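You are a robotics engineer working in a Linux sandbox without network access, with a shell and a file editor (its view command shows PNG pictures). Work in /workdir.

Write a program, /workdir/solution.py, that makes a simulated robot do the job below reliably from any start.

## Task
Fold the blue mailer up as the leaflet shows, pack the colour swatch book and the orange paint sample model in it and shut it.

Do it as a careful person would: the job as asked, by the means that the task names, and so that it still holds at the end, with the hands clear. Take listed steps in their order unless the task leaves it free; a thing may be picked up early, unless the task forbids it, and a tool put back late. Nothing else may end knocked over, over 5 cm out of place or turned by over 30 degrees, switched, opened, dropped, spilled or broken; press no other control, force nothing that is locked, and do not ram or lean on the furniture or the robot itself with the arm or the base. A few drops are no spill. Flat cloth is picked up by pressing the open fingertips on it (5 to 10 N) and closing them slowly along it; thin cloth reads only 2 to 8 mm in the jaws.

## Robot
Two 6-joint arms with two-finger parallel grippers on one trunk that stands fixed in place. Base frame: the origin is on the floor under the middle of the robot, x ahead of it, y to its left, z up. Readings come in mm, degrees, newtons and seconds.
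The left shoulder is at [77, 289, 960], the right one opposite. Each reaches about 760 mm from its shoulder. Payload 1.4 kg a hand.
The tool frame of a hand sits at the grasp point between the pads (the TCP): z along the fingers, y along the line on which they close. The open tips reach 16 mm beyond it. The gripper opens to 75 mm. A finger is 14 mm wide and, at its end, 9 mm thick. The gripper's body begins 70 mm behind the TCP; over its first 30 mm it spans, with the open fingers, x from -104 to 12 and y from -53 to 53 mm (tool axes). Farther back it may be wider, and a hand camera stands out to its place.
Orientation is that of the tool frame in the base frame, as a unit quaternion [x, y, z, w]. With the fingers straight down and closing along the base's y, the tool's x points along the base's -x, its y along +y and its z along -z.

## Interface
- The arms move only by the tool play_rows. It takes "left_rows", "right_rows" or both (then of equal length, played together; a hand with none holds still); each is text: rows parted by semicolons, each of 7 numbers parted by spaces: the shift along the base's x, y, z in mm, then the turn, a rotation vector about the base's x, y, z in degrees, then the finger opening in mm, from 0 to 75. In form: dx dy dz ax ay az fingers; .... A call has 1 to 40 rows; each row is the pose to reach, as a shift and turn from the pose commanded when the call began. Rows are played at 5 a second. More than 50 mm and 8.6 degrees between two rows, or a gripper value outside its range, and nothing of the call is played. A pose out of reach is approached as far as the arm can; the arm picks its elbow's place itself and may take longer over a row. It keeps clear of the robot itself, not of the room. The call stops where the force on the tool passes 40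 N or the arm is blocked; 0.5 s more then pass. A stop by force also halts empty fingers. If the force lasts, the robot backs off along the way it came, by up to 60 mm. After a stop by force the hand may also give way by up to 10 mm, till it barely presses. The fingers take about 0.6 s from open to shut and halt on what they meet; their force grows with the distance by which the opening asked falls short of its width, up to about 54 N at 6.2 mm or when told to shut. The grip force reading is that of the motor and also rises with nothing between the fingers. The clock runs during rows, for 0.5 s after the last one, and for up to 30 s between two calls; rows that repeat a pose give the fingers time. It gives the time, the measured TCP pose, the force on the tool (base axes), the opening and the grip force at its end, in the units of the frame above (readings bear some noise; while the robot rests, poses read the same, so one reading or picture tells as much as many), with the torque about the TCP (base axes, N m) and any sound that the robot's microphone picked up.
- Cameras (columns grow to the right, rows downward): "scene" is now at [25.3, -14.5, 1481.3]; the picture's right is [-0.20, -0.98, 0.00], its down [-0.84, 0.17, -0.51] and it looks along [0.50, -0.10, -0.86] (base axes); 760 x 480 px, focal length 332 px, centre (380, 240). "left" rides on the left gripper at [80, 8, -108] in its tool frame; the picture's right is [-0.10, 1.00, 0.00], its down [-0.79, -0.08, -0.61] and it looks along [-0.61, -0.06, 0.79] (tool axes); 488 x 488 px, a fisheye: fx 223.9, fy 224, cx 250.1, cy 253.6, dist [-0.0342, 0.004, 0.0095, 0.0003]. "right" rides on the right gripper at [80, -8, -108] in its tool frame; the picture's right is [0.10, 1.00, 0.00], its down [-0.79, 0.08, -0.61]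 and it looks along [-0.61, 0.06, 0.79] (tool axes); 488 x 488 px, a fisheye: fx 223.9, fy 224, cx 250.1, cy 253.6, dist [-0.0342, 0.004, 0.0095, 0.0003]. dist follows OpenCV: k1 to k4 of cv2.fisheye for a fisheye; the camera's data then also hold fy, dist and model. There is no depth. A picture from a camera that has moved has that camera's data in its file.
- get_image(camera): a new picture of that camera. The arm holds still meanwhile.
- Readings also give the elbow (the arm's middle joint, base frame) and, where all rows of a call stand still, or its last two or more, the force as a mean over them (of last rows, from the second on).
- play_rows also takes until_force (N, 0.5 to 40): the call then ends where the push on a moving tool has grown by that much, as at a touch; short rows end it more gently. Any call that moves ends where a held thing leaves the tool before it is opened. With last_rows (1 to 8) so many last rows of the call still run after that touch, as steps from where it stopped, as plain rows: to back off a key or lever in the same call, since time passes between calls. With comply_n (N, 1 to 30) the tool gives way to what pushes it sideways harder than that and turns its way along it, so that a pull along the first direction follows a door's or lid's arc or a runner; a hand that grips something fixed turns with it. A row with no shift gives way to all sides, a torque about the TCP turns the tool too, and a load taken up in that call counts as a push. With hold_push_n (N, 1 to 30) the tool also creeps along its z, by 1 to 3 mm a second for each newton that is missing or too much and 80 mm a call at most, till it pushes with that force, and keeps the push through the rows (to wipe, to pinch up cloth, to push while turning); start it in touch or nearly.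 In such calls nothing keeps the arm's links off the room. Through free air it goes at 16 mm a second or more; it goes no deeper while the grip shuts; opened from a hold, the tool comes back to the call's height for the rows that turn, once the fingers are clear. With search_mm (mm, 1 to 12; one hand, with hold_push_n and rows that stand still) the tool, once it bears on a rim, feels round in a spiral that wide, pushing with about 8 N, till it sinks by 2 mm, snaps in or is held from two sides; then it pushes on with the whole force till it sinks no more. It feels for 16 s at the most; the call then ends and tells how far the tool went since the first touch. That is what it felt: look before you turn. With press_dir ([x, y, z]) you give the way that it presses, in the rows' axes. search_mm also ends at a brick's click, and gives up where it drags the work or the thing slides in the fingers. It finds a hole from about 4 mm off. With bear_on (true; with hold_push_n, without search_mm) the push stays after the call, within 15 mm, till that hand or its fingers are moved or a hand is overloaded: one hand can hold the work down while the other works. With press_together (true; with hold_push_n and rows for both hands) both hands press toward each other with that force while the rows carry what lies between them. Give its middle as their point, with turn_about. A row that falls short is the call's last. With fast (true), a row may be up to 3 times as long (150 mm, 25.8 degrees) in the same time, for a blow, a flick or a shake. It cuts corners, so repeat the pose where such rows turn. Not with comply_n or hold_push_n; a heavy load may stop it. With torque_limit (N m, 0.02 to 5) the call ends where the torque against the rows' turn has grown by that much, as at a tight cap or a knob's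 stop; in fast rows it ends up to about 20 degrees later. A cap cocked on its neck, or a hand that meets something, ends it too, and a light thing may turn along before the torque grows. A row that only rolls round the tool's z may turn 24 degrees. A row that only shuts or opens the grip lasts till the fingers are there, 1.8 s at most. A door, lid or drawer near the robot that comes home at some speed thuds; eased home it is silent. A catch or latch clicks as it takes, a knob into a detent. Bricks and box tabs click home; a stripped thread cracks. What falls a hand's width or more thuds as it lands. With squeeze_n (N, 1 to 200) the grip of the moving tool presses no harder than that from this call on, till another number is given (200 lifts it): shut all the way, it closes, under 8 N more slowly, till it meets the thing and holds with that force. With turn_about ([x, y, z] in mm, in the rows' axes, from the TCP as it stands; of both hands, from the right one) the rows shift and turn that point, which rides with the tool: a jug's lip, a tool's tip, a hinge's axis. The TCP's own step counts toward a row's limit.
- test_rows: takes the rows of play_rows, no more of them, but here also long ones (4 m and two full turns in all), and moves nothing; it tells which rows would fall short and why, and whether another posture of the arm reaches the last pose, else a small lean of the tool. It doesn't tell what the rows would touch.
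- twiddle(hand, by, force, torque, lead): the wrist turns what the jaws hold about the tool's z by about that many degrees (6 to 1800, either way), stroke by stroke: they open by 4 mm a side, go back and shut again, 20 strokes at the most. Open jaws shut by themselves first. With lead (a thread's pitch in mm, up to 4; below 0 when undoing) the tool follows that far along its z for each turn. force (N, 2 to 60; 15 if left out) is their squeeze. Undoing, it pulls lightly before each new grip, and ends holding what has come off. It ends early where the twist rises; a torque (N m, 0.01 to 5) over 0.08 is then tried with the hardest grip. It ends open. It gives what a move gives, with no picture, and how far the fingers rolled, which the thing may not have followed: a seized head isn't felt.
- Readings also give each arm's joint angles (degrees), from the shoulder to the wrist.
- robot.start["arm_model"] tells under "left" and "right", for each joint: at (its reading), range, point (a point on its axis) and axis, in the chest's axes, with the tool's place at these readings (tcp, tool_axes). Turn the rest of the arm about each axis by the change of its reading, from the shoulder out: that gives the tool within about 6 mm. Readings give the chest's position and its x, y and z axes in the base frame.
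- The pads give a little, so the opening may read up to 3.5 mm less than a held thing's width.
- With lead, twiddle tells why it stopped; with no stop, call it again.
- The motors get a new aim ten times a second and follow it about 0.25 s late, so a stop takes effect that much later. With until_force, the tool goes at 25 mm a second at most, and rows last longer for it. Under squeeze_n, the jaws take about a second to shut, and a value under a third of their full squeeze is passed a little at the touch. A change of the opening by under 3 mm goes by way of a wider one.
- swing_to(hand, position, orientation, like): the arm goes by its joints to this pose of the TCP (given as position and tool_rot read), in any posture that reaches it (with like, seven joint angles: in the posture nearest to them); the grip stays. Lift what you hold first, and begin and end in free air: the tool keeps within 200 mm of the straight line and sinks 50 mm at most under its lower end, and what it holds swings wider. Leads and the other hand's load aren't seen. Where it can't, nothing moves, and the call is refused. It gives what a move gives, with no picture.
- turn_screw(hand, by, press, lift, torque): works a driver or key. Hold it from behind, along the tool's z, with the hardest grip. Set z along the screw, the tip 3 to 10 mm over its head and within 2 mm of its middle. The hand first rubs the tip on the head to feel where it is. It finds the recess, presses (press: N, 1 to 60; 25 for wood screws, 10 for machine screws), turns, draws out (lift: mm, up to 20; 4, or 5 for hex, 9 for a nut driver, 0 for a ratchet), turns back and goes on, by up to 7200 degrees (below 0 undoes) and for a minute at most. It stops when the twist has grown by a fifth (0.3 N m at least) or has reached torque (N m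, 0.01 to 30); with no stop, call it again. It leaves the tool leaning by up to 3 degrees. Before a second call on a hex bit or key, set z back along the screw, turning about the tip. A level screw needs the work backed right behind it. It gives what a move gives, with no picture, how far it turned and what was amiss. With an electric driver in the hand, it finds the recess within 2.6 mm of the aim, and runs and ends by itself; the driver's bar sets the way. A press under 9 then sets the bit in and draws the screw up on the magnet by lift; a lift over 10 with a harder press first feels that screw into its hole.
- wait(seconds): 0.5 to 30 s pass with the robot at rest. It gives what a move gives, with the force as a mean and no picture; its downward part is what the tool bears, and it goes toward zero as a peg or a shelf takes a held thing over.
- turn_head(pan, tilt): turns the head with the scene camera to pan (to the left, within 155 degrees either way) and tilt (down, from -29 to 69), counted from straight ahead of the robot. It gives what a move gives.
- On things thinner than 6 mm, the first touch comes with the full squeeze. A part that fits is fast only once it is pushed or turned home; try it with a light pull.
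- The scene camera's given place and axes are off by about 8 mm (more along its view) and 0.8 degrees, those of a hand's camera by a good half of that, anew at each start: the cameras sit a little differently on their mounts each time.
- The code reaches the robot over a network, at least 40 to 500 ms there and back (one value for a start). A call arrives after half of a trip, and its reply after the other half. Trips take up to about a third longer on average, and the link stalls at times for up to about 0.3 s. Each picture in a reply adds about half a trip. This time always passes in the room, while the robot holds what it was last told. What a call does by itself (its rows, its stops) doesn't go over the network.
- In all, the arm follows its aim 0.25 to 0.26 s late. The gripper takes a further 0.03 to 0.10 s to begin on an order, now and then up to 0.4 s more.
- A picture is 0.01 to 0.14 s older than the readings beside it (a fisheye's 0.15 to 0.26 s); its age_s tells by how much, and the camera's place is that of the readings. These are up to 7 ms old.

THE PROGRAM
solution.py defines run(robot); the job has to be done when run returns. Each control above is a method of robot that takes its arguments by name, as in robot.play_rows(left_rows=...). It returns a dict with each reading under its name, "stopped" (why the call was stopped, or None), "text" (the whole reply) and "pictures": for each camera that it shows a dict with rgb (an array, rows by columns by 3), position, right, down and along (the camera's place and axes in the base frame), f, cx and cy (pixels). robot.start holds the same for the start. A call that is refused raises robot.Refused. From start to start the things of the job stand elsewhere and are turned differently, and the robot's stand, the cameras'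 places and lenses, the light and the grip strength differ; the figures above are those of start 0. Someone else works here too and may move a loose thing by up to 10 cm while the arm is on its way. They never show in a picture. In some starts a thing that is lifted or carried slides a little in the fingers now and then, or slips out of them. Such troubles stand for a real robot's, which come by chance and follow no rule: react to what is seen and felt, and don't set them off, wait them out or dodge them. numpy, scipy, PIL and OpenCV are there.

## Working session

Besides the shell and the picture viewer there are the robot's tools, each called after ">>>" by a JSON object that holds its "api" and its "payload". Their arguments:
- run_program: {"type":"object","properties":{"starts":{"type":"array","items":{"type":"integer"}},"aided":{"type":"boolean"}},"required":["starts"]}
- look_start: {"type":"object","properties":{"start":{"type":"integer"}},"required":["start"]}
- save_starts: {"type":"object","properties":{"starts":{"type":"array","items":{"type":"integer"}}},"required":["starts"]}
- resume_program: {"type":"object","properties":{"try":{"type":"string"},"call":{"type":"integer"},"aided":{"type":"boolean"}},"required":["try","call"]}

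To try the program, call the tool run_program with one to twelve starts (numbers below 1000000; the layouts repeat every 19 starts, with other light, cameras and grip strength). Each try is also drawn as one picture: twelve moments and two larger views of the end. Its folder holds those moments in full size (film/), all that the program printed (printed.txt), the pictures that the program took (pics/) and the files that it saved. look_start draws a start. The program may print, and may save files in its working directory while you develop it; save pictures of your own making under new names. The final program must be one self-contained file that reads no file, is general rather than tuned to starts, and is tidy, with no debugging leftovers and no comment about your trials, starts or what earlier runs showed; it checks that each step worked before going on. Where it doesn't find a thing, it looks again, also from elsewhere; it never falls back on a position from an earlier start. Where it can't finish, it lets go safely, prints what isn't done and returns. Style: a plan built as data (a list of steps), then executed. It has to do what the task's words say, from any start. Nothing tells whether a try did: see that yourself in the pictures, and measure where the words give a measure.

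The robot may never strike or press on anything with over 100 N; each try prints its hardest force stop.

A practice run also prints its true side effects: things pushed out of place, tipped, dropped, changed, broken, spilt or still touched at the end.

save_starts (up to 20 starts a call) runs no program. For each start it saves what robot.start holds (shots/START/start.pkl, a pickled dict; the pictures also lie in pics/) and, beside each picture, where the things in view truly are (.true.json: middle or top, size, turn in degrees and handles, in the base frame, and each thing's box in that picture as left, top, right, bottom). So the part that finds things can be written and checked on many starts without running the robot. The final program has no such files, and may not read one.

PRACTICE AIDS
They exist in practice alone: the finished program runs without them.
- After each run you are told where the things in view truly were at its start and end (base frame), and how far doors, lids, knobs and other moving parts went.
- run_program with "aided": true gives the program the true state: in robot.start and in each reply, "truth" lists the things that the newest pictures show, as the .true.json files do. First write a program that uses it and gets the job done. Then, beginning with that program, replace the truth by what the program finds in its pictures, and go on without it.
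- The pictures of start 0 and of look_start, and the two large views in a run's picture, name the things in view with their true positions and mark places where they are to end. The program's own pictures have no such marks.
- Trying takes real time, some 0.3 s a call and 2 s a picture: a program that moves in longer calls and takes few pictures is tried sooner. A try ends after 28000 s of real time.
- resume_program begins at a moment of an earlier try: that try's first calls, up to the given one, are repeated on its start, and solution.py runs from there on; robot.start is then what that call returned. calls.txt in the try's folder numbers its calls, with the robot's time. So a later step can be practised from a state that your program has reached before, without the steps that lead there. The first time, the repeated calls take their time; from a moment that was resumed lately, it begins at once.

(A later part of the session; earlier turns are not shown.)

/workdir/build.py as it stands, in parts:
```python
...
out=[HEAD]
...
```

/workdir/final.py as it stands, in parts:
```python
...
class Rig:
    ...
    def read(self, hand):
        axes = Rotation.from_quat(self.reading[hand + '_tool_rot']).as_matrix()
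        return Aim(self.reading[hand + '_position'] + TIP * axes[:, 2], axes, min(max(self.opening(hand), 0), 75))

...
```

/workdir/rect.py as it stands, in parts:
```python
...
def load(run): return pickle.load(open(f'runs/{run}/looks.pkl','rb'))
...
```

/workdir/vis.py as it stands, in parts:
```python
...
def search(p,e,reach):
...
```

```bash
cd /workdir; export OMP_NUM_THREADS=1 OPENBLAS_NUM_THREADS=1; set -f; ./lg 050 220 'left front ear' | head -60; ./lg 050 199 'left outer wall'|head -70; ./lg 050 176 'right inner wall' | head -70; set +f
```

```text
# 050_start220
250 -- left front ear err[-1 2 y0] | lfe=84
251 == left front ear err[-2 4 y0] | 
267 side up l[-91 -14 98] F[-1 0 -1] op0 err[-2 4 y0] | lfe=90 lbe=90 lo=90 lt=6 li=4
269 -- left outer wall err[-1 4 y1] | lfe=86 lbe=87 lo=41 lt=1 li=1
270 == left outer wall err[-1 4 y1] | 
TROUBLE ['roll_side:497', 'settle:202', 'pinch:307']
left inner wall: a pose is out of the right arm's reach
278 BEFORE err[1 4 y0] | F=86 B=75 lfe=84 lbe=87 lo=41 rfe=-7
282 AFTER err[1 6 y1] | F=86 B=75 lfe=84 lbe=87 lo=41 rfe=-7 at 412 149 -79 site 270 718 417 -198
TROUBLE ['roll_side:497', 'settle:202', 'pinch:307']
left inner wall: a pose is out of the right arm's reach
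285 BEFORE err[2 5 y0] | F=86 B=75 lfe=84 lbe=87 lo=41 rfe=-7
291 AFTER err[1 6 y1] | F=86 B=75 lfe=84 lbe=87 lo=41 rfe=-7 at 412 149 -79 site 270 718 417 -198
TROUBLE ['roll_side:497', 'settle:202', 'pinch:307']
left inner wall: a pose is out of the right arm's reach
294 BEFORE err[2 5 y0] | F=86 B=75 lfe=84 lbe=87 lo=41 rfe=-7
300 AFTER err[2 5 y1] | F=86 B=75 lfe=84 lbe=87 lo=41 rfe=-7 at 412 149 -79 site 270 718 417 -198
TROUBLE ['roll_side:497', 'settle:202', 'pinch:307']
left inner wall: a pose is out of the right arm's reach
303 BEFORE err[3 5 y0] | F=86 B=75 lfe=84 lbe=87 lo=41 rfe=-7
309 AFTER err[2 5 y1] | F=86 B=75 lfe=84 lbe=87 lo=41 rfe=-7 at 412 149 -79 site 270 718 417 -198
TROUBLE ['roll_side:497', 'settle:202', 'pinch:307']
left inner wall: a pose is out of the right arm's reach
312 == left inner wall err[3 4 y0] | 
GAVE UP left inner wall
316 END err[3 4 y0] | F=86 B=75 lfe=84 lbe=87 lo=41 rfe=-7 col[365 -67 11 y-139 t0] ora[312 -12 12 y-134 t0]
t 733.5 {'recover:132 back_off:125': 3}
marks survey:1 front wall:17 back wall:153 back wall upright:187 lback ear:198 lfront ear:221 louter wall:252 linner wall:271 end:313
04:55
# 050_start199
160 -- left outer wall err[-3 2 y1] z2 t1 | lfe=86 lbe=85 lo=39 lt=0 li=0
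161 look scene 0.95 [0] F~74/89
161 == left outer wall err[-3 0 y1] z2 t1 | 
170 pinch r[37 86 147] F[-1 1 2] op2 | F=74
173 upright l[-221 -11 36] F[0 -1 1] op0 err[-2 -2 y0] | B=84
187 look left 0.84 [-2 -7 -1] lt~91/73
187 roll 90 l[-78 -16 64] F[1 0 3] op65 err[-4 -4 y1] | B=88 lfe=92 lbe=89 lo=87 lt=73 li=30
193 roll 160 l[-81 -9 24] F[0 0 4] op23 err[-4 -5 y0] | lt=57 li=106
194 closed l[-87 -13 19] F[2 -3 13] op9 err[-4 -6 y1] | lo=90 li=122
196 stroke l[-88 -24 10] F[1 0 9] op14 err[-7 -16 y-4] | B=82 fl=3 lt=51
199 stroke l[-91 -35 9] F[0 -1 11] op9 err[-6 -16 y-4] | F=78 B=87 lid=-3 lt=58
202 stroke l[-90 -30 12] F[0 -3 11] op9 err[-6 -14 y-4] | B=91 lid=-6
205 -- left inner wall err[-1 -7 y1] | B=86 lid=3 lfe=86 lbe=85 lo=52 lt=40 li=73
211 upright l[-209 -14 46] F[1 -1 0] op0 err[-4 5 y2] | 
225 look left 0.92 [-1 -8 0] lt~96/40
225 roll 90 l[-76 -17 64] F[0 0 1] op65 err[-5 1 y1] | B=92 fl=0 lbe=88
TROUBLE ['roll_side:512']
left inner wall: the left wall has slipped off the finger
225 BEFORE err[-5 1 y1] | F=79 B=92 lfe=85 lbe=88 lo=50 lt=40 li=74 rfe=-8
234 AFTER err[-3 0 y0] | F=79 B=82 lfe=85 lbe=85 lo=50 lt=40 li=73 rfe=-8 at 334 48 -116 site 230 714 503 -33
238 pinch r[37 70 147] F[1 -1 0] op2 | 
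242 upright l[-210 -6 54] F[0 -1 0] op0 | B=85
256 look left 0.89 [-4 -5 -3] lt~95/41
256 roll 90 l[-80 -17 61] F[0 0 0] op65 err[-3 -2 y1] | B=89
TROUBLE ['roll_side:512']
left inner wall: the left wall has slipped off the finger
256 BEFORE err[-3 -2 y1] | F=79 B=89 lfe=85 lbe=85 lo=48 lt=41 li=75 rfe=-8
265 AFTER err[-3 0 y0] | F=79 B=82 lfe=85 lbe=85 lo=47 lt=40 li=73 rfe=-8 at 339 91 -108 site 230 714 503 -33
269 pinch r[37 71 147] F[1 0 0] op2 | 
273 upright l[-209 -7 48] F[0 -1 1] op0 err[-2 0 y0] | B=85
287 roll 90 l[-78 -16 62] F[-1 0 1] op65 err[-3 0 y1] | B=89 li=75
TROUBLE ['roll_side:512']
left inner wall: the left wall has slipped off the finger
287 BEFORE err[-3 0 y1] | F=79 B=89 lfe=85 lbe=85 lo=46 lt=41 li=75 rfe=-8
296 AFTER err[-3 1 y0] | F=79 B=82 lfe=85 lbe=85 lo=46 lt=40 li=73 rfe=-8 at 348 136 -101 site 230 714 503 -33
300 pinch r[37 71 149] F[0 0 1] op2 err[-2 1 y0] | 
303 upright l[-215 -11 42] F[-1 0 0] op0 err[-3 -1 y0] | B=85
317 roll 90 l[-76 -15 62] F[-1 0 0] op65 err[-3 -2 y0] | B=89 li=76
TROUBLE ['roll_side:512']
left inner wall: the left wall has slipped off the finger
317 == left inner wall err[-3 -2 y0] | 
GAVE UP left inner wall
326 END err[1 -5 y-3] | F=79 B=82 lfe=85 lbe=85 lo=45 lt=40 li=73 rfe=-8 col[167 211 11 y-88 t0] ora[91 205 12 y-83 t0]
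t 605.2 {'roll_side:516': 5, 'roll_side:522': 16, 'roll_side:524': 16}
marks survey:1 front wall:16 back wall:45 back wall upright:78 lback ear:89 lfront ear:112 louter wall:143 linner wall:162 end:318
04:55
# 050_start176
327 -- right inner wall | 
328 == right inner wall err[0 2 y1] | 
342 item 0.79 0.81 [ 1. -2. 6.] err[-2 2 y1] | lid=1
348 down r[180 232 19] F[0 1 9] op64 err[-2 2 y1] | 
TROUBLE ['pack:593', 'pick:560']
swatch book: the book is not in the right hand
349 BEFORE err[-2 2 y1] | F=87 B=88 lfe=89 lbe=89 lo=90 lt=84 li=96 rfe=89 rbe=89 ro=90 rt=81 ri=98
355 AFTER err[-2 2 y1] | F=87 B=88 lfe=89 lbe=89 lo=90 lt=84 li=96 rfe=89 rbe=89 ro=90 rt=81 ri=98 at 334 -48 -106 site 246 714 500 -261
373 item 0.84 0.84 [ 0. -2. 0.] err[-2 1 y1] | 
379 down r[191 241 18] F[0 -2 8] op64 err[-2 1 y1] | 
TROUBLE ['pack:593', 'pick:560']
swatch book: the book is not in the right hand
380 BEFORE err[-2 1 y1] | F=87 B=88 lfe=89 lbe=89 lo=90 lt=84 li=96 rfe=89 rbe=89 ro=90 rt=81 ri=98
386 AFTER err[-2 1 y1] | F=87 B=88 lfe=89 lbe=89 lo=90 lt=84 li=96 rfe=89 rbe=89 ro=90 rt=81 ri=98 at 334 -48 -106 site 246 714 500 -261
404 pinch r[54 54 151] F[1 0 2] op2 err[-4 3 y0] | 
411 item 0.80 0.77 [ 3. -2. 0.] err[-3 0 y0] | 
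417 down r[110 292 19] F[0 0 8] op64 err[-3 0 y0] | 
TROUBLE ['pack:593', 'pick:560']
swatch book: the book is not in the right hand
418 BEFORE err[-3 0 y0] | F=87 B=88 lfe=89 lbe=89 lo=90 lt=84 li=96 rfe=89 rbe=89 ro=90 rt=81 ri=98
424 AFTER err[-3 0 y0] | F=87 B=88 lfe=89 lbe=89 lo=90 lt=84 li=96 rfe=89 rbe=89 ro=90 rt=81 ri=98 at 353 -45 -127 site 246 714 500 -261
442 pinch r[37 56 148] F[0 0 0] op2 err[-3 3 y0] | 
449 item 0.84 0.86 [0. -4. -2.] err[-4 2 y0] | 
455 down r[9 338 19] F[1 0 10] op64 err[-4 2 y0] | 
TROUBLE ['pack:593', 'pick:560']
swatch book: the book is not in the right hand
456 BEFORE err[-4 2 y0] | F=87 B=88 lfe=89 lbe=89 lo=90 lt=84 li=96 rfe=89 rbe=89 ro=90 rt=81 ri=98
466 AFTER err[-4 0 y0] | F=87 B=88 lfe=89 lbe=89 lo=90 lt=84 li=96 rfe=89 rbe=89 ro=90 rt=81 ri=98 at 355 -43 -147 site 246 714 500 -261
484 pinch r[35 55 150] F[1 0 0] op2 err[-3 -2 y0] | 
491 item 0.87 0.87 [ 2. -2. -2.] err[-3 1 y0] | 
497 down r[46 317 3] F[1 -1 3] op64 err[-3 1 y0] | 
499 picked r[48 316 87] F[0 -1 -4] op38 err[-3 1 y0] | 
TROUBLE ['pack:595', 'look:67', 'look:45']
swatch book: the mailer is not where it should be
502 == swatch book err[-3 4 y2] | col[-2 -45 94 y-1 t4] ora[-2 -163 22 y1 t27]
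GAVE UP swatch book
514 END err[-3 4 y2] | F=88 B=88 lfe=89 lbe=89 lo=90 lt=84 li=96 rfe=89 rbe=89 ro=90 rt=81 ri=98 col[50 313 7 y-1 t0] ora[-2 -163 22 y1 t27]
t 892.0 {}
marks survey:1 front wall:17 back wall:58 back wall upright:92 lback ear:102 lfront ear:125 louter wall:155 linner wall:174 rback ear:214 rfront ear:246 router wall:269 r
04:55
```

```bash
cd /workdir; export OMP_NUM_THREADS=1 OPENBLAS_NUM_THREADS=1; cat sh.py; python3 - <<'E'
import pickle
L=pickle.load(open('runs/050_start176/log.pkl','rb'))
T={}
for n,(c,k,r) in enumerate(L,1):
    for t in r.get('truth') or []:
        if 'mailer' in t['name']: continue
        s=(tuple(round(x) for x in t['centre']),round(t['yaw']),t.get('tilt'))
        if T.get(t['name'])!=s: T[t['name']]=s; print(n,t['name'],s,t.get('size'))
    if 340<=n<=350 or 490<=n<=500: print(n,c,r.get('right_position'),r.get('right_opening'),r.get('right_force'),r.get('right_tool_rot'))
E
```

```text
"""sh.py RUN:n,n ... : pictures with the fit"""
from ev import *
ims=[]
for arg in sys.argv[1:]:
    run,ns=arg.split(':'); run=run.replace('/','_start')
    for l in load(run):
        if str(l['n']) in ns.split(','):
            if os.environ.get('T'): b=belief(l); v=mkview(l,b); b=b.fitted(v,b.mean)
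            elif 'post' in l: b=prior(l); v=mkview(l,b); b.mean=l['post']; b.share=l['share']
            else: b=prior(l); b.doubt(b.PLACE,vec(2,2,1)); b.doubt(np.arange(4,21),np.where(abs(b.mean[4:21])>10,3,1)); v=mkview(l,b); b=b.seen(v)
            im=draw(l,b,v); cv2.putText(im,f"{run[9:]} {l['n']} {step_of(run,l['n'])} {b.share:.2f}",(4,16),0,.5,(255,255,0),1); ims.append(im)
mont(ims,3)
1 colour swatch book ((508, -290, 752), -148, 0) [115.0, 36.0, 16.0]
1 orange paint sample model ((466, -227, 753), -143, 0) [100.0, 42.0, 19.0]
1 white sample tray ((488, -260, 745), -146, 0) [170.0, 170.0, 10.0]
270 orange paint sample model ((492, -244, 753), -153, 0) [100.0, 42.0, 19.0]
340 get_image None None None None
341 sealed clay carton ((821, -265, 762), -93, 0) [170.0, 50.0, 45.0]
341 play_rows [504.8, -284.1, 838.6] 64.1 [-2.1, -0.1, 0.3] [-0.224, 0.974, 0.018, 0.011]
342 get_image None None None None
343 play_rows [506.1, -286.3, 837.7] 64.1 [0.8, -0.3, 0.7] [-0.276, 0.961, 0.015, 0.01]
344 play_rows [505.1, -288.0, 799.6] 64.1 [0.9, 0.9, 0.8] [-0.277, 0.961, 0.015, 0.007]
345 play_rows [505.6, -286.2, 790.9] 64.1 [3.5, 0.1, -0.5] [-0.277, 0.961, 0.014, 0.008]
346 play_rows [503.9, -286.5, 783.4] 64.1 [-3.7, 0.0, 0.5] [-0.28, 0.96, 0.015, 0.006]
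347 play_rows [503.6, -285.6, 777.0] 64.1 [-1.7, -0.3, 4.8] [-0.281, 0.96, 0.015, 0.006]
348 play_rows [503.8, -285.6, 776.5] 63.7 [1.0, -0.8, 9.0] [-0.28, 0.96, 0.016, 0.006]
349 colour swatch book ((512, -297, 752), -151, 0) [115.0, 36.0, 16.0]
349 orange paint sample model ((501, -257, 753), -152, 0) [100.0, 42.0, 19.0]
349 play_rows [502.9, -283.4, 777.2] 24.6 [-0.1, 0.1, 6.2] [-0.279, 0.96, 0.022, 0.006]
350 colour swatch book ((513, -298, 752), -150, 0) [115.0, 36.0, 16.0]
350 orange paint sample model ((503, -259, 753), -152, 0) [100.0, 42.0, 19.0]
350 get_image None None None None
351 colour swatch book ((515, -302, 752), -150, 0) [115.0, 36.0, 16.0]
351 orange paint sample model ((496, -248, 753), -152, 0) [100.0, 42.0, 19.0]
372 sealed clay carton ((856, -280, 807), -76, 0) [170.0, 50.0, 45.0]
373 sealed clay carton ((821, -265, 762), -93, 0) [170.0, 50.0, 45.0]
373 sealed clay carton ((856, -280, 807), -76, 0) [170.0, 50.0, 45.0]
374 sealed clay carton ((821, -265, 762), -93, 0) [170.0, 50.0, 45.0]
374 sealed clay carton ((856, -280, 807), -76, 0) [170.0, 50.0, 45.0]
375 sealed clay carton ((821, -265, 762), -93, 0) [170.0, 50.0, 45.0]
375 sealed clay carton ((856, -280, 807), -76, 0) [170.0, 50.0, 45.0]
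376 sealed clay carton ((821, -265, 762), -93, 0) [170.0, 50.0, 45.0]
376 sealed clay carton ((856, -280, 807), -76, 0) [170.0, 50.0, 45.0]
377 sealed clay carton ((821, -265, 762), -93, 0) [170.0, 50.0, 45.0]
377 sealed clay carton ((856, -280, 807), -76, 0) [170.0, 50.0, 45.0]
378 sealed clay carton ((821, -265, 762), -93, 0) [170.0, 50.0, 45.0]
378 sealed clay carton ((856, -280, 807), -76, 0) [170.0, 50.0, 45.0]
379 sealed clay carton ((821, -265, 762), -93, 0) [170.0, 50.0, 45.0]
379 sealed clay carton ((856, -280, 807), -76, 0) [170.0, 50.0, 45.0]
380 colour swatch book ((521, -312, 752), -149, 0) [115.0, 36.0, 16.0]
380 orange paint sample model ((510, -273, 753), -150, 0) [100.0, 42.0, 19.0]
380 sealed clay carton ((821, -265, 762), -93, 0) [170.0, 50.0, 45.0]
383 sealed clay carton ((856, -280, 807), -76, 0) [170.0, 50.0, 45.0]
410 sealed clay carton ((821, -265, 762), -93, 0) [170.0, 50.0, 45.0]
410 sealed clay carton ((856, -280, 807), -76, 0) [170.0, 50.0, 45.0]
411 sealed clay carton ((821, -265, 762), -93, 0) [170.0, 50.0, 45.0]
411 sealed clay carton ((856, -280, 807), -76, 0) [170.0, 50.0, 45.0]
412 sealed clay carton ((821, -265, 762), -93, 0) [170.0, 50.0, 45.0]
412 sealed clay carton ((856, -280, 807), -76, 0) [170.0, 50.0, 45.0]
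413 sealed clay carton ((821, -265, 762), -93, 0) [170.0, 50.0, 45.0]
413 sealed clay carton ((856, -280, 807), -76, 0) [170.0, 50.0, 45.0]
414 sealed clay carton ((821, -265, 762), -93, 0) [170.0, 50.0, 45.0]
414 sealed clay carton ((856, -280, 807), -76, 0) [170.0, 50.0, 45.0]
415 sealed clay carton ((821, -265, 762), -93, 0) [170.0, 50.0, 45.0]
415 sealed clay carton ((856, -280, 807), -76, 0) [170.0, 50.0, 45.0]
416 sealed clay carton ((821, -265, 762), -93, 0) [170.0, 50.0, 45.0]
416 sealed clay carton ((856, -280, 807), -76, 0) [170.0, 50.0, 45.0]
417 sealed clay carton ((821, -265, 762), -93, 0) [170.0, 50.0, 45.0]
417 sealed clay carton ((856, -280, 807), -76, 0) [170.0, 50.0, 45.0]
418 colour swatch book ((529, -320, 752), -146, 0) [115.0, 36.0, 16.0]
418 orange paint sample model ((518, -280, 753), -147, 0) [100.0, 42.0, 19.0]
418 white sample tray ((494, -266, 745), -146, 0) [170.0, 170.0, 10.0]
418 sealed clay carton ((821, -265, 762), -93, 0) [170.0, 50.0, 45.0]
418 sealed clay carton ((856, -280, 807), -76, 0) [170.0, 50.0, 45.0]
419 colour swatch book ((530, -321, 752), -146, 0) [115.0, 36.0, 16.0]
419 orange paint sample model ((519, -282, 753), -147, 0) [100.0, 42.0, 19.0]
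419 white sample tray ((495, -268, 745), -146, 0) [170.0, 170.0, 10.0]
419 sealed clay carton ((821, -265, 762), -93, 0) [170.0, 50.0, 45.0]
419 sealed clay carton ((856, -280, 807), -76, 0) [170.0, 50.0, 45.0]
420 colour swatch book ((536, -329, 752), -145, 0) [115.0, 36.0, 16.0]
420 orange paint sample model ((518, -276, 753), -152, 0) [100.0, 42.0, 19.0]
420 white sample tray ((501, -276, 745), -145, 0) [170.0, 170.0, 10.0]
420 sealed clay carton ((821, -265, 762), -93, 0) [170.0, 50.0, 45.0]
420 sealed clay carton ((856, -280, 807), -76, 0) [170.0, 50.0, 45.0]
421 sealed clay carton ((821, -265, 762), -93, 0) [170.0, 50.0, 45.0]
448 sealed clay carton ((856, -280, 807), -76, 0) [170.0, 50.0, 45.0]
449 sealed clay carton ((821, -265, 762), -93, 0) [170.0, 50.0, 45.0]
449 sealed clay carton ((856, -280, 807), -76, 0) [170.0, 50.0, 45.0]
450 sealed clay carton ((821, -265, 762), -93, 0) [170.0, 50.0, 45.0]
450 sealed clay carton ((856, -280, 807), -76, 0) [170.0, 50.0, 45.0]
451 sealed clay carton ((821, -265, 762), -93, 0) [170.0, 50.0, 45.0]
451 sealed clay carton ((856, -280, 807), -76, 0) [170.0, 50.0, 45.0]
452 sealed clay carton ((821, -265, 762), -93, 0) [170.0, 50.0, 45.0]
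452 sealed clay carton ((856, -280, 807), -76, 0) [170.0, 50.0, 45.0]
453 sealed clay carton ((821, -265, 762), -93, 0) [170.0, 50.0, 45.0]
453 sealed clay carton ((856, -280, 807), -76, 0) [170.0, 50.0, 45.0]
454 sealed clay carton ((821, -265, 762), -93, 0) [170.0, 50.0, 45.0]
454 sealed clay carton ((856, -280, 807), -76, 0) [170.0, 50.0, 45.0]
455 sealed clay carton ((821, -265, 762), -93, 0) [170.0, 50.0, 45.0]
455 sealed clay carton ((856, -280, 807), -76, 0) [170.0, 50.0, 45.0]
456 colour swatch book ((536, -329, 752), -146, 0) [115.0, 36.0, 16.0]
456 orange paint sample model ((531, -285, 753), -147, 0) [100.0, 42.0, 19.0]
456 sealed clay carton ((821, -265, 762), -93, 0) [170.0, 50.0, 45.0]
456 sealed clay carton ((856, -280, 807), -76, 0) [170.0, 50.0, 45.0]
457 colour swatch book ((535, -328, 752), -146, 0) [115.0, 36.0, 16.0]
457 orange paint sample model ((530, -284, 753), -147, 0) [100.0, 42.0, 19.0]
457 sealed clay carton ((821, -265, 762), -93, 0) [170.0, 50.0, 45.0]
457 sealed clay carton ((856, -280, 807), -76, 0) [170.0, 50.0, 45.0]
458 colour swatch book ((538, -331, 752), -145, 0) [115.0, 36.0, 16.0]
458 orange paint sample model ((520, -266, 753), -146, 0) [100.0, 42.0, 19.0]
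458 white sample tray ((502, -278, 745), -145, 0) [170.0, 170.0, 10.0]
458 sealed clay carton ((821, -265, 762), -93, 0) [170.0, 50.0, 45.0]
458 sealed clay carton ((856, -280, 807), -76, 0) [170.0, 50.0, 45.0]
459 sealed clay carton ((821, -265, 762), -93, 0) [170.0, 50.0, 45.0]
459 sealed clay carton ((856, -280, 807), -76, 0) [170.0, 50.0, 45.0]
490 sealed clay carton ((821, -265, 762), -93, 0) [170.0, 50.0, 45.0]
490 sealed clay carton ((856, -280, 807), -76, 0) [170.0, 50.0, 45.0]
490 play_rows [532.3, -329.4, 841.4] 63.9 [-2.4, 0.7, -0.6] [-0.294, 0.945, 0.05, 0.138]
491 sealed clay carton ((821, -265, 762), -93, 0) [170.0, 50.0, 45.0]
491 sealed clay carton ((856, -280, 807), -76, 0) [170.0, 50.0, 45.0]
491 get_image None None None None
492 sealed clay carton ((821, -265, 762), -93, 0) [170.0, 50.0, 45.0]
492 sealed clay carton ((856, -280, 807), -76, 0) [170.0, 50.0, 45.0]
492 play_rows [532.9, -330.4, 838.8] 63.9 [-1.8, 0.0, -0.2] [-0.28, 0.949, 0.053, 0.134]
493 sealed clay carton ((821, -265, 762), -93, 0) [170.0, 50.0, 45.0]
493 sealed clay carton ((856, -280, 807), -76, 0) [170.0, 50.0, 45.0]
493 play_rows [533.1, -331.4, 803.1] 63.9 [1.2, 0.1, 1.5] [-0.28, 0.949, 0.054, 0.132]
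494 sealed clay carton ((821, -265, 762), -93, 0) [170.0, 50.0, 45.0]
494 sealed clay carton ((856, -280, 807), -76, 0) [170.0, 50.0, 45.0]
494 play_rows [533.0, -331.6, 792.9] 63.9 [1.9, -0.4, 0.0] [-0.279, 0.949, 0.052, 0.135]
495 sealed clay carton ((821, -265, 762), -93, 0) [170.0, 50.0, 45.0]
495 sealed clay carton ((856, -280, 807), -76, 0) [170.0, 50.0, 45.0]
495 play_rows [531.8, -332.3, 784.3] 63.9 [0.0, -0.3, 0.1] [-0.279, 0.95, 0.053, 0.134]
496 sealed clay carton ((821, -265, 762), -93, 0) [170.0, 50.0, 45.0]
496 sealed clay carton ((856, -280, 807), -76, 0) [170.0, 50.0, 45.0]
496 play_rows [533.0, -332.2, 771.7] 63.9 [0.1, -0.1, 1.2] [-0.277, 0.95, 0.053, 0.133]
497 orange paint sample model ((519, -264, 753), -148, 0) [100.0, 42.0, 19.0]
497 sealed clay carton ((821, -265, 762), -93, 0) [170.0, 50.0, 45.0]
497 sealed clay carton ((856, -280, 807), -76, 0) [170.0, 50.0, 45.0]
497 play_rows [529.6, -332.1, 760.9] 64.0 [-1.4, 0.4, 2.6] [-0.277, 0.951, 0.054, 0.126]
498 colour swatch book ((536, -327, 752), -146, 0) [115.0, 36.0, 16.0]
498 orange paint sample model ((518, -260, 753), -149, 0) [100.0, 42.0, 19.0]
498 white sample tray ((500, -273, 745), -146, 0) [170.0, 170.0, 10.0]
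498 sealed clay carton ((821, -265, 762), -93, 0) [170.0, 50.0, 45.0]
498 sealed clay carton ((856, -280, 807), -76, 0) [170.0, 50.0, 45.0]
498 play_rows [531.6, -332.8, 762.1] 38.3 [1.0, -0.2, -1.1] [-0.277, 0.951, 0.052, 0.128]
499 colour swatch book ((531, -327, 834), -146, 1) [115.0, 36.0, 16.0]
499 orange paint sample model ((513, -260, 828), -150, 5) [100.0, 42.0, 19.0]
499 white sample tray ((496, -274, 820), -146, 5) [170.0, 170.0, 10.0]
499 sealed clay carton ((821, -265, 762), -93, 0) [170.0, 50.0, 45.0]
499 sealed clay carton ((856, -280, 807), -76, 0) [170.0, 50.0, 45.0]
499 play_rows [527.1, -332.7, 845.1] 38.5 [-0.7, 0.7, -4.2] [-0.276, 0.952, 0.054, 0.119]
500 colour swatch book ((376, -5, 835), -146, 4) [115.0, 36.0, 16.0]
500 orange paint sample model ((308, 92, 763), -144, 27) [100.0, 42.0, 19.0]
500 white sample tray ((318, 28, 783), -145, 27) [170.0, 170.0, 10.0]
500 play_rows [369.2, -4.7, 852.6] 36.3 [-1.9, -0.5, 0.2] [-0.279, 0.951, 0.004, 0.136]
503 colour swatch book ((376, -6, 835), -146, 4) [115.0, 36.0, 16.0]
504 colour swatch book ((375, -7, 877), -146, 4) [115.0, 36.0, 16.0]
505 colour swatch book ((533, -328, 838), -145, 11) [115.0, 36.0, 16.0]
505 sealed clay carton ((821, -265, 762), -93, 0) [170.0, 50.0, 45.0]
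505 sealed clay carton ((856, -280, 807), -76, 0) [170.0, 50.0, 45.0]
506 colour swatch book ((538, -329, 781), -145, 11) [115.0, 36.0, 16.0]
506 sealed clay carton ((821, -265, 762), -93, 0) [170.0, 50.0, 45.0]
506 sealed clay carton ((856, -280, 807), -76, 0) [170.0, 50.0, 45.0]
507 colour swatch book ((535, -328, 769), -146, 11) [115.0, 36.0, 16.0]
507 sealed clay carton ((821, -265, 762), -93, 0) [170.0, 50.0, 45.0]
507 sealed clay carton ((856, -280, 807), -76, 0) [170.0, 50.0, 45.0]
508 colour swatch book ((538, -328, 752), -146, 11) [115.0, 36.0, 16.0]
508 sealed clay carton ((821, -265, 762), -93, 0) [170.0, 50.0, 45.0]
508 sealed clay carton ((856, -280, 807), -76, 0) [170.0, 50.0, 45.0]
509 colour swatch book ((538, -328, 748), -146, 0) [115.0, 36.0, 16.0]
509 sealed clay carton ((821, -265, 762), -93, 0) [170.0, 50.0, 45.0]
509 sealed clay carton ((856, -280, 807), -76, 0) [170.0, 50.0, 45.0]
510 sealed clay carton ((821, -265, 762), -93, 0) [170.0, 50.0, 45.0]
510 sealed clay carton ((856, -280, 807), -76, 0) [170.0, 50.0, 45.0]
511 sealed clay carton ((821, -265, 762), -93, 0) [170.0, 50.0, 45.0]
511 sealed clay carton ((856, -280, 807), -76, 0) [170.0, 50.0, 45.0]
```

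```bash
cd /workdir; export OMP_NUM_THREADS=1 OPENBLAS_NUM_THREADS=1; cat > dist.py <<'E'
import pickle,glob,re,numpy as np
N=0
for d in sorted(glob.glob('runs/*_start*')):
    try: L=pickle.load(open(d+'/log.pkl','rb')); txt=open(d+'/log.txt').read()
    except Exception: continue
    if 'resumed' in txt: continue
    N+=1
    m=re.search(r'(\d+) == right inner wall',txt); end=int(m.group(1)) if m else len(L)
    T={}; out=[]
    for n,(c,k,r) in enumerate(L,1):
        for t in r.get('truth') or []:
            nm=t['name']
            if not any(w in nm for w in ('swatch','sample','leaflet')): continue
            p=np.array([*t['centre'],t['yaw']])
            if nm in T and np.linalg.norm((p-T[nm][0])[:2])>6 and n<=end+14: out.append((n,T[nm][1],nm[:12],np.int32(T[nm][0]).tolist(),np.int32(p).tolist()))
            T[nm]=p,n
    if out: print(d[5:],end,out[:3])
print(N)
E
timeout 500 python3 dist.py | cut -c1-260
```

```text
Traceback (most recent call last):
  File "/workdir/dist.py", line 10, in <module>
    for n,(c,k,r) in enumerate(L,1):
          ^^^^^^^
ValueError: too many values to unpack (expected 3)
```

```bash
cd /workdir; export OMP_NUM_THREADS=1 OPENBLAS_NUM_THREADS=1; sed -i 's/for n,(c,k,r) in enumerate(L,1):/for n,e in enumerate(L,1):\n        r=e[-1]\n        if not isinstance(r,dict): continue/' dist.py; timeout 500 python3 dist.py | cut -c1-260 | tail -40
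```

```text
037_start24 360 [(340, 339, 'colour swatc', [503, -291, 833, -148], [358, 82, 834, -80]), (342, 341, 'colour swatc', [358, 82, 834, -80], [285, 200, 833, -85]), (344, 343, 'colour swatc', [283, 201, 833, -86], [283, 227, 828, -85])]
037_start25 461 [(303, 302, 'colour swatc', [473, -227, 835, -91], [377, 95, 830, -78]), (305, 304, 'colour swatc', [377, 95, 830, -78], [404, 105, 831, -78]), (306, 305, 'colour swatc', [404, 105, 831, -78], [411, 108, 824, -78])]
037_start26 523 [(367, 366, 'colour swatc', [549, -153, 830, -146], [329, 131, 830, -58]), (369, 368, 'colour swatc', [329, 131, 830, -58], [346, 156, 832, -57]), (384, 383, 'orange paint', [504, -93, 830, -142], [331, 131, 846, -58])]
037_start29 464 [(305, 304, 'colour swatc', [527, -186, 835, -82], [380, 132, 828, -74]), (307, 306, 'colour swatc', [380, 132, 828, -74], [406, 140, 832, -74]), (322, 321, 'orange paint', [453, -199, 840, -77], [377, 131, 848, -74])]
037_start31 393 [(316, 315, 'colour swatc', [484, -172, 832, 144], [428, 115, 832, -76]), (318, 317, 'colour swatc', [428, 115, 832, -76], [446, 128, 823, -75]), (319, 318, 'colour swatc', [446, 128, 823, -75], [456, 130, 827, -75])]
037_start61 323 [(307, 306, 'colour swatc', [563, -289, 834, -179], [362, 120, 832, -76]), (309, 308, 'colour swatc', [362, 120, 832, -76], [245, 229, 826, -77]), (311, 310, 'colour swatc', [245, 229, 815, -77], [250, 234, 781, -77])]
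038_start19 508 [(309, 308, 'colour swatc', [443, -290, 834, 86], [366, 86, 830, 104]), (311, 310, 'colour swatc', [366, 86, 830, 104], [387, 101, 830, 105]), (313, 312, 'colour swatc', [393, 101, 824, 104], [400, 106, 787, 104])]
038_start24 503 [(313, 312, 'colour swatc', [503, -289, 836, -148], [335, 77, 831, -79]), (315, 314, 'colour swatc', [335, 76, 831, -79], [355, 92, 831, -79]), (316, 315, 'colour swatc', [355, 92, 831, -79], [361, 94, 823, -79])]
038_start25 504 [(311, 310, 'colour swatc', [472, -227, 836, -91], [375, 106, 831, -75]), (313, 312, 'colour swatc', [375, 106, 831, -75], [396, 118, 829, -75]), (315, 314, 'colour swatc', [401, 120, 825, -75], [407, 122, 788, -75])]
038_start26 492 [(317, 316, 'colour swatc', [544, -154, 831, -147], [315, 162, 826, -67]), (319, 318, 'colour swatc', [314, 162, 826, -67], [333, 181, 826, -67]), (320, 319, 'colour swatc', [333, 181, 826, -67], [341, 183, 818, -67])]
038_start28 514 [(325, 324, 'colour swatc', [507, -80, 834, 169], [292, 124, 833, -62]), (327, 326, 'colour swatc', [292, 125, 832, -62], [309, 143, 828, -61]), (328, 327, 'colour swatc', [309, 143, 828, -61], [316, 147, 822, -61])]
038_start31 480 [(320, 319, 'colour swatc', [487, -170, 836, 144], [379, 132, 835, -77]), (322, 321, 'colour swatc', [379, 132, 835, -77], [396, 145, 828, -77]), (323, 322, 'colour swatc', [396, 145, 828, -77], [405, 144, 823, -77])]
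038_start36 527 [(336, 335, 'colour swatc', [383, -324, 836, 168], [329, 37, 831, -74]), (338, 337, 'colour swatc', [330, 37, 831, -74], [343, 58, 829, -73]), (339, 338, 'colour swatc', [343, 58, 829, -73], [349, 59, 821, -73])]
038_start37 517 [(322, 321, 'colour swatc', [519, -254, 833, -155], [388, 104, 831, -80]), (324, 323, 'colour swatc', [388, 104, 831, -80], [411, 117, 831, -80]), (325, 324, 'colour swatc', [411, 117, 831, -80], [419, 118, 823, -80])]
038_start61 499 [(314, 313, 'colour swatc', [567, -295, 752, -179], [567, -288, 752, -179]), (316, 315, 'colour swatc', [561, -288, 833, -179], [367, 131, 834, -73]), (318, 317, 'colour swatc', [367, 131, 833, -73], [383, 147, 827, -73])]
039_start57 466 [(311, 310, 'colour swatc', [446, -289, 836, 86], [377, 98, 830, 106]), (313, 312, 'colour swatc', [377, 98, 831, 106], [399, 114, 830, 106]), (314, 313, 'colour swatc', [399, 114, 830, 106], [408, 116, 824, 106])]
039_start58 493 [(349, 348, 'white sample', [343, -153, 745, 49], [336, -147, 745, 50]), (351, 350, 'colour swatc', [314, -129, 834, 48], [344, 184, 834, -72]), (353, 352, 'colour swatc', [344, 184, 834, -72], [371, 190, 831, -73])]
039_start61 425 [(307, 306, 'colour swatc', [567, -295, 752, -179], [567, -288, 752, -179]), (309, 308, 'colour swatc', [563, -288, 834, -179], [368, 134, 834, -76]), (311, 310, 'colour swatc', [368, 134, 834, -76], [385, 149, 829, -75])]
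039_start62 472 [(315, 314, 'colour swatc', [505, -289, 834, -148], [323, 81, 830, -78]), (317, 316, 'colour swatc', [323, 81, 830, -78], [344, 96, 831, -78]), (332, 331, 'orange paint', [464, -225, 835, -144], [322, 84, 844, -79])]
039_start63 447 [(308, 307, 'colour swatc', [474, -227, 834, -91], [393, 107, 828, -76]), (310, 309, 'colour swatc', [393, 107, 828, -76], [414, 120, 825, -76]), (311, 310, 'colour swatc', [414, 120, 825, -76], [420, 119, 818, -76])]
039_start64 478 [(325, 324, 'colour swatc', [550, -155, 752, -148], [543, -156, 833, -148]), (326, 325, 'colour swatc', [543, -156, 833, -148], [319, 161, 827, -71]), (328, 327, 'colour swatc', [319, 161, 827, -71], [336, 179, 827, -72])]
039_start65 465 [(327, 326, 'colour swatc', [314, -108, 837, 8], [304, 120, 831, -41]), (329, 328, 'colour swatc', [304, 120, 831, -41], [325, 147, 827, -41]), (330, 329, 'colour swatc', [325, 147, 827, -41], [329, 153, 821, -41])]
039_start66 497 [(328, 327, 'colour swatc', [506, -81, 835, 168], [289, 120, 835, -66]), (330, 329, 'colour swatc', [289, 120, 835, -66], [310, 138, 831, -65]), (332, 331, 'colour swatc', [315, 140, 824, -64], [319, 145, 786, -64])]
039_start67 485 [(323, 322, 'colour swatc', [527, -186, 837, -83], [310, 130, 836, -71]), (325, 324, 'colour swatc', [310, 131, 836, -71], [338, 139, 832, -71]), (340, 339, 'orange paint', [450, -199, 837, -80], [310, 127, 848, -74])]
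039_start69 362 [(321, 320, 'colour swatc', [485, -170, 837, 144], [374, 131, 835, -77]), (323, 322, 'colour swatc', [374, 131, 835, -77], [395, 141, 830, -77]), (324, 323, 'colour swatc', [395, 141, 830, -77], [404, 141, 822, -78])]
039_start74 473 [(320, 319, 'colour swatc', [383, -323, 838, 168], [328, 46, 833, -71]), (322, 321, 'colour swatc', [328, 46, 833, -71], [344, 68, 829, -70]), (323, 322, 'colour swatc', [344, 68, 829, -70], [351, 66, 821, -70])]
039_start75 471 [(318, 317, 'colour swatc', [517, -256, 834, -155], [381, 98, 828, -76]), (320, 319, 'colour swatc', [381, 98, 828, -76], [402, 112, 831, -75]), (321, 320, 'colour swatc', [402, 112, 831, -75], [409, 113, 824, -76])]
040_start109 387 [(245, 244, 'colour swatc', [502, -77, 752, -67], [505, -89, 752, -66]), (245, 244, 'orange paint', [434, -110, 753, -62], [436, -123, 753, -61]), (332, 147, 'white sample', [470, -92, 745, -65], [472, -105, 745, -64])]
041_start106 340 [(23, 22, 'colour swatc', [416, -222, 752, 142], [409, -230, 752, 148]), (23, 22, 'orange paint', [460, -160, 753, 147], [448, -165, 753, 152]), (25, 17, 'white sample', [437, -192, 745, 144], [427, -199, 745, 150])]
041_start108 348 [(67, 66, 'colour swatc', [466, -165, 752, -146], [457, -180, 752, -138]), (67, 66, 'orange paint', [422, -103, 753, -141], [404, -124, 753, -133]), (80, 26, 'white sample', [445, -135, 745, -144], [432, -154, 745, -136])]
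041_start110 340 [(136, 135, 'colour swatc', [269, -11, 752, 104], [268, -22, 752, 99]), (136, 135, 'orange paint', [342, 11, 753, 109], [342, -7, 753, 105]), (137, 133, 'white sample', [304, -1, 745, 106], [303, -15, 745, 101])]
041_start97 356 [(307, 306, 'colour swatc', [461, -184, 752, -60], [459, -156, 752, -55]), (307, 306, 'orange paint', [396, -224, 753, -55], [398, -201, 753, -50]), (307, 306, 'white sample', [431, -203, 745, -58], [430, -177, 745, -53])]
041_start98 345 [(262, 261, 'colour swatc', [506, -51, 752, -115], [514, -48, 752, -115]), (262, 261, 'orange paint', [436, -21, 753, -110], [444, -18, 753, -110]), (262, 261, 'white sample', [473, -37, 745, -113], [481, -33, 745, -113])]
042_start110 444 [(227, 226, 'mailer leafl', [711, 208, 873, -92], [717, 204, 873, -92])]
043_start129 396 [(297, 184, 'mailer leafl', [711, 208, 873, -92], [723, 203, 873, -90])]
044_start130 81 [(13, 12, 'orange paint', [609, -196, 753, 98], [602, -198, 753, 102]), (13, 12, 'white sample', [569, -199, 745, 95], [579, -197, 745, 96]), (15, 14, 'orange paint', [601, -197, 834, 103], [322, 18, 847, 88])]
050_start172 417 [(187, 136, 'mailer leafl', [722, 230, 873, -88], [732, 233, 873, -88])]
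050_start176 328 [(270, 269, 'orange paint', [466, -227, 753, -143], [492, -244, 753, -153])]
050_start186 362 [(144, 143, 'mailer leafl', [711, 208, 873, -92], [716, 204, 873, -92])]
185
```

```bash
cd /workdir; export OMP_NUM_THREADS=1 OPENBLAS_NUM_THREADS=1; cat > dist.py <<'E'
import pickle,glob,re,numpy as np
N=0
for d in sorted(glob.glob('runs/*_start*')):
    try: L=pickle.load(open(d+'/log.pkl','rb')); txt=open(d+'/log.txt').read()
    except Exception: continue
    if 'resumed' in txt: continue
    T={}; out=[]; seen=False
    for n,e in enumerate(L,1):
        r=e[-1]
        if not isinstance(r,dict): continue
        for t in r.get('truth') or []:
            nm=t['name']
            if not any(w in nm for w in ('swatch','paint sample')) and nm!='blue mailer': continue
            seen=True
            p=np.array([*t['centre'],t['yaw']])
            if nm in T and np.linalg.norm((p-T[nm][0])[:2])>14 and abs(p[2]-T[nm][0][2])<2 and p[2]<756:
                hands=[np.array(r.get(h+'_position',[0,0,2000])) for h in ('left','right')]
                near=min(np.linalg.norm(h-p[:3]) for h in hands)
                if near>(100 if nm!='blue mailer' else 330) and (nm!='blue mailer' or n-T[nm][1]<3): out.append((n,T[nm][1],nm[:6],np.int32(T[nm][0]).tolist(),np.int32(p).tolist(),int(near)))
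            T[nm]=p,n
    N+=seen
    if out: print(d[5:],out[:2])
print(N)
E
timeout 500 python3 dist.py | cut -c1-200 | tail -30; grep -l -i "moved\|someone" runs/*/printed.txt | head; cat runs/050_start176/printed.txt | tail -5 | cut -c1-300; sed -n 268,272p runs/050_start176/calls.txt | cut -c1-200
```

```text
043_start119 [(389, 388, 'colour', [321, 85, 751, -103], [322, 70, 751, -93], 169), (444, 443, 'colour', [318, 56, 751, -92], [441, 62, 751, -141], 174)]
043_start120 [(450, 449, 'colour', [404, 30, 751, 95], [426, 32, 751, 95], 172), (458, 457, 'colour', [427, 33, 751, 95], [462, 31, 751, 124], 208)]
043_start122 [(427, 426, 'colour', [360, 178, 751, -67], [299, 90, 751, -97], 178), (482, 481, 'colour', [293, 86, 751, -87], [329, 86, 751, -88], 177)]
043_start123 [(358, 357, 'colour', [314, 156, 751, -92], [313, 228, 751, -92], 171), (388, 387, 'colour', [313, 229, 751, -93], [315, 185, 752, -83], 171)]
043_start125 [(380, 379, 'colour', [345, 66, 751, -102], [360, 155, 751, -112], 171), (472, 471, 'colour', [359, 143, 751, -83], [418, 95, 751, -142], 170)]
043_start129 [(456, 455, 'colour', [457, 99, 751, 118], [351, 248, 751, 99], 165), (480, 479, 'colour', [348, 249, 751, 98], [288, 220, 751, 108], 167)]
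043_start132 [(458, 457, 'colour', [417, 46, 751, -93], [459, 92, 751, -111], 165), (520, 519, 'colour', [461, 97, 751, -92], [437, 53, 752, -83], 170)]
046_start135 [(486, 485, 'colour', [302, 95, 751, -86], [339, 95, 751, -86], 173), (517, 516, 'colour', [338, 94, 751, -84], [424, 64, 751, -123], 173)]
046_start140 [(456, 455, 'colour', [325, 66, 751, -87], [435, 33, 751, -146], 177)]
046_start141 [(361, 360, 'colour', [358, 195, 751, -63], [313, 78, 752, -103], 171), (416, 415, 'colour', [313, 75, 751, -84], [350, 73, 751, -84], 174)]
046_start143 [(414, 413, 'colour', [292, 75, 751, 95], [321, 75, 751, 85], 170), (445, 444, 'colour', [318, 75, 751, 87], [406, 68, 751, 47], 170)]
046_start145 [(409, 408, 'colour', [447, 160, 751, -114], [440, 129, 752, -86], 173), (441, 440, 'colour', [428, 131, 751, -87], [414, 89, 751, -87], 167)]
046_start146 [(454, 453, 'colour', [292, 95, 751, -81], [321, 98, 751, -90], 170), (485, 484, 'colour', [321, 97, 751, -89], [389, 98, 751, -89], 177)]
046_start147 [(399, 398, 'colour', [416, 228, 751, -27], [390, 233, 751, -87], 169), (423, 422, 'colour', [388, 234, 751, -88], [372, 117, 751, -87], 172)]
046_start148 [(483, 482, 'colour', [481, -44, 751, 91], [498, 73, 751, 100], 176), (490, 489, 'colour', [499, 73, 751, 100], [363, 234, 751, 100], 166)]
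046_start149 [(451, 450, 'colour', [356, -7, 751, -91], [438, -5, 751, -130], 170)]
046_start150 [(442, 441, 'colour', [355, 44, 751, -87], [396, 34, 751, -88], 170), (450, 449, 'colour', [395, 34, 751, -88], [430, 29, 752, -49], 201)]
046_start152 [(398, 397, 'colour', [321, 72, 751, -83], [356, 68, 751, -83], 175), (437, 436, 'colour', [364, 68, 751, -82], [448, 62, 752, -43], 209)]
046_start158 [(435, 434, 'colour', [422, 35, 751, 91], [449, 31, 751, 120], 207)]
050_start172 [(454, 453, 'colour', [381, 172, 751, -59], [308, 116, 752, -98], 170), (509, 508, 'colour', [306, 113, 751, -91], [344, 112, 751, -91], 175)]
050_start174 [(421, 420, 'colour', [297, 181, 751, -89], [321, 169, 751, -89], 167), (452, 451, 'colour', [320, 168, 751, -88], [357, 183, 751, -87], 171)]
050_start176 [(270, 269, 'orange', [466, -227, 753, -143], [492, -244, 753, -153], 103)]
050_start178 [(411, 410, 'colour', [304, 114, 751, -78], [358, 115, 751, -78], 172), (450, 449, 'colour', [364, 116, 751, -77], [435, 107, 751, -38], 207)]
050_start181 [(423, 422, 'colour', [324, 54, 751, 93], [430, 58, 751, 35], 164)]
050_start183 [(433, 432, 'colour', [427, 170, 751, -89], [416, 67, 751, -88], 172), (470, 469, 'colour', [415, 66, 751, -88], [462, 73, 751, -48], 206)]
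050_start186 [(421, 420, 'colour', [450, 94, 751, 120], [324, 244, 751, 101], 172), (445, 444, 'colour', [322, 245, 751, 100], [294, 218, 751, 100], 173)]
050_start189 [(372, 371, 'colour', [420, 38, 751, -96], [449, 88, 751, -114], 171), (402, 401, 'colour', [446, 90, 751, -116], [430, 91, 751, -87], 169)]
050_start192 [(455, 454, 'colour', [307, 96, 751, -90], [344, 97, 751, -90], 175), (486, 485, 'colour', [344, 97, 751, -89], [438, 44, 751, -128], 172)]
050_start201 [(382, 381, 'colour', [355, 48, 751, -89], [374, 137, 751, -109], 172), (482, 481, 'colour', [381, 128, 751, -83], [426, 116, 751, -34], 205)]
166
268 462.2 s get_image
269 463.7 s wait
270 467.6 s play_rows
271 467.7 s get_image
272 470.1 s play_rows
```

```bash
cd /workdir; grep -n "ITEMS\|TRAY" eye.py | head -30; sed -n '/^def match_item/,/^class Site/p' eye.py
```

```text
374:ITEMS = {'book': vec(115, 36, 16), 'model': vec(100, 42, 19)}
375:TRAY_FLOOR, TRAY_HALF = TABLE + 4, 112
382:    solids = [corners * taper * ITEMS[name] + TRAY_FLOOR * Z]
390:    length, width, _ = ITEMS[name]
406:        on_tray = TRAY_HALF - abs(low[..., :2] - self.tray).max(2).min(1)
420:    known = (hidden == 0) & (np.linalg.norm(cells[..., :2] - tray, axis=2) > 1.25 * TRAY_HALF)
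def match_item(view, camera, name, place, reach, turn=90):
    """The place of the book or the model, within a reach and a turn of a place, and how well the picture agrees."""
    corners = lattice([(-.5, .5), (-.5, .5), (0, 1)], 1)
    taper = 1 - corners[:, 2:] * (vec(.3, .3, 0) if name == 'model' else 0)
    solids = [corners * taper * ITEMS[name] + TRAY_FLOOR * Z]
    place, rough = view.match(camera, name, solids, place, reach, np.arange(-turn, turn + 1, 12), 4)
    place, fine = view.match(camera, name, solids, place, 15, np.arange(-6, 7, 2), 1.5)
    return place, (rough + fine) / 2


def share_in_mailer(view, camera, pose, name):
    """How much of the book or the model is seen through the mailer's opening."""
    length, width, _ = ITEMS[name]
    opening = view.project(camera, into(pose, lattice([(-78, 78), (-46, 46), (61, 61)], 2)))
    return (sample(view.evidence(name), opening) > .5).sum() * 4 / (length * width)


class Site(NamedTuple):
```

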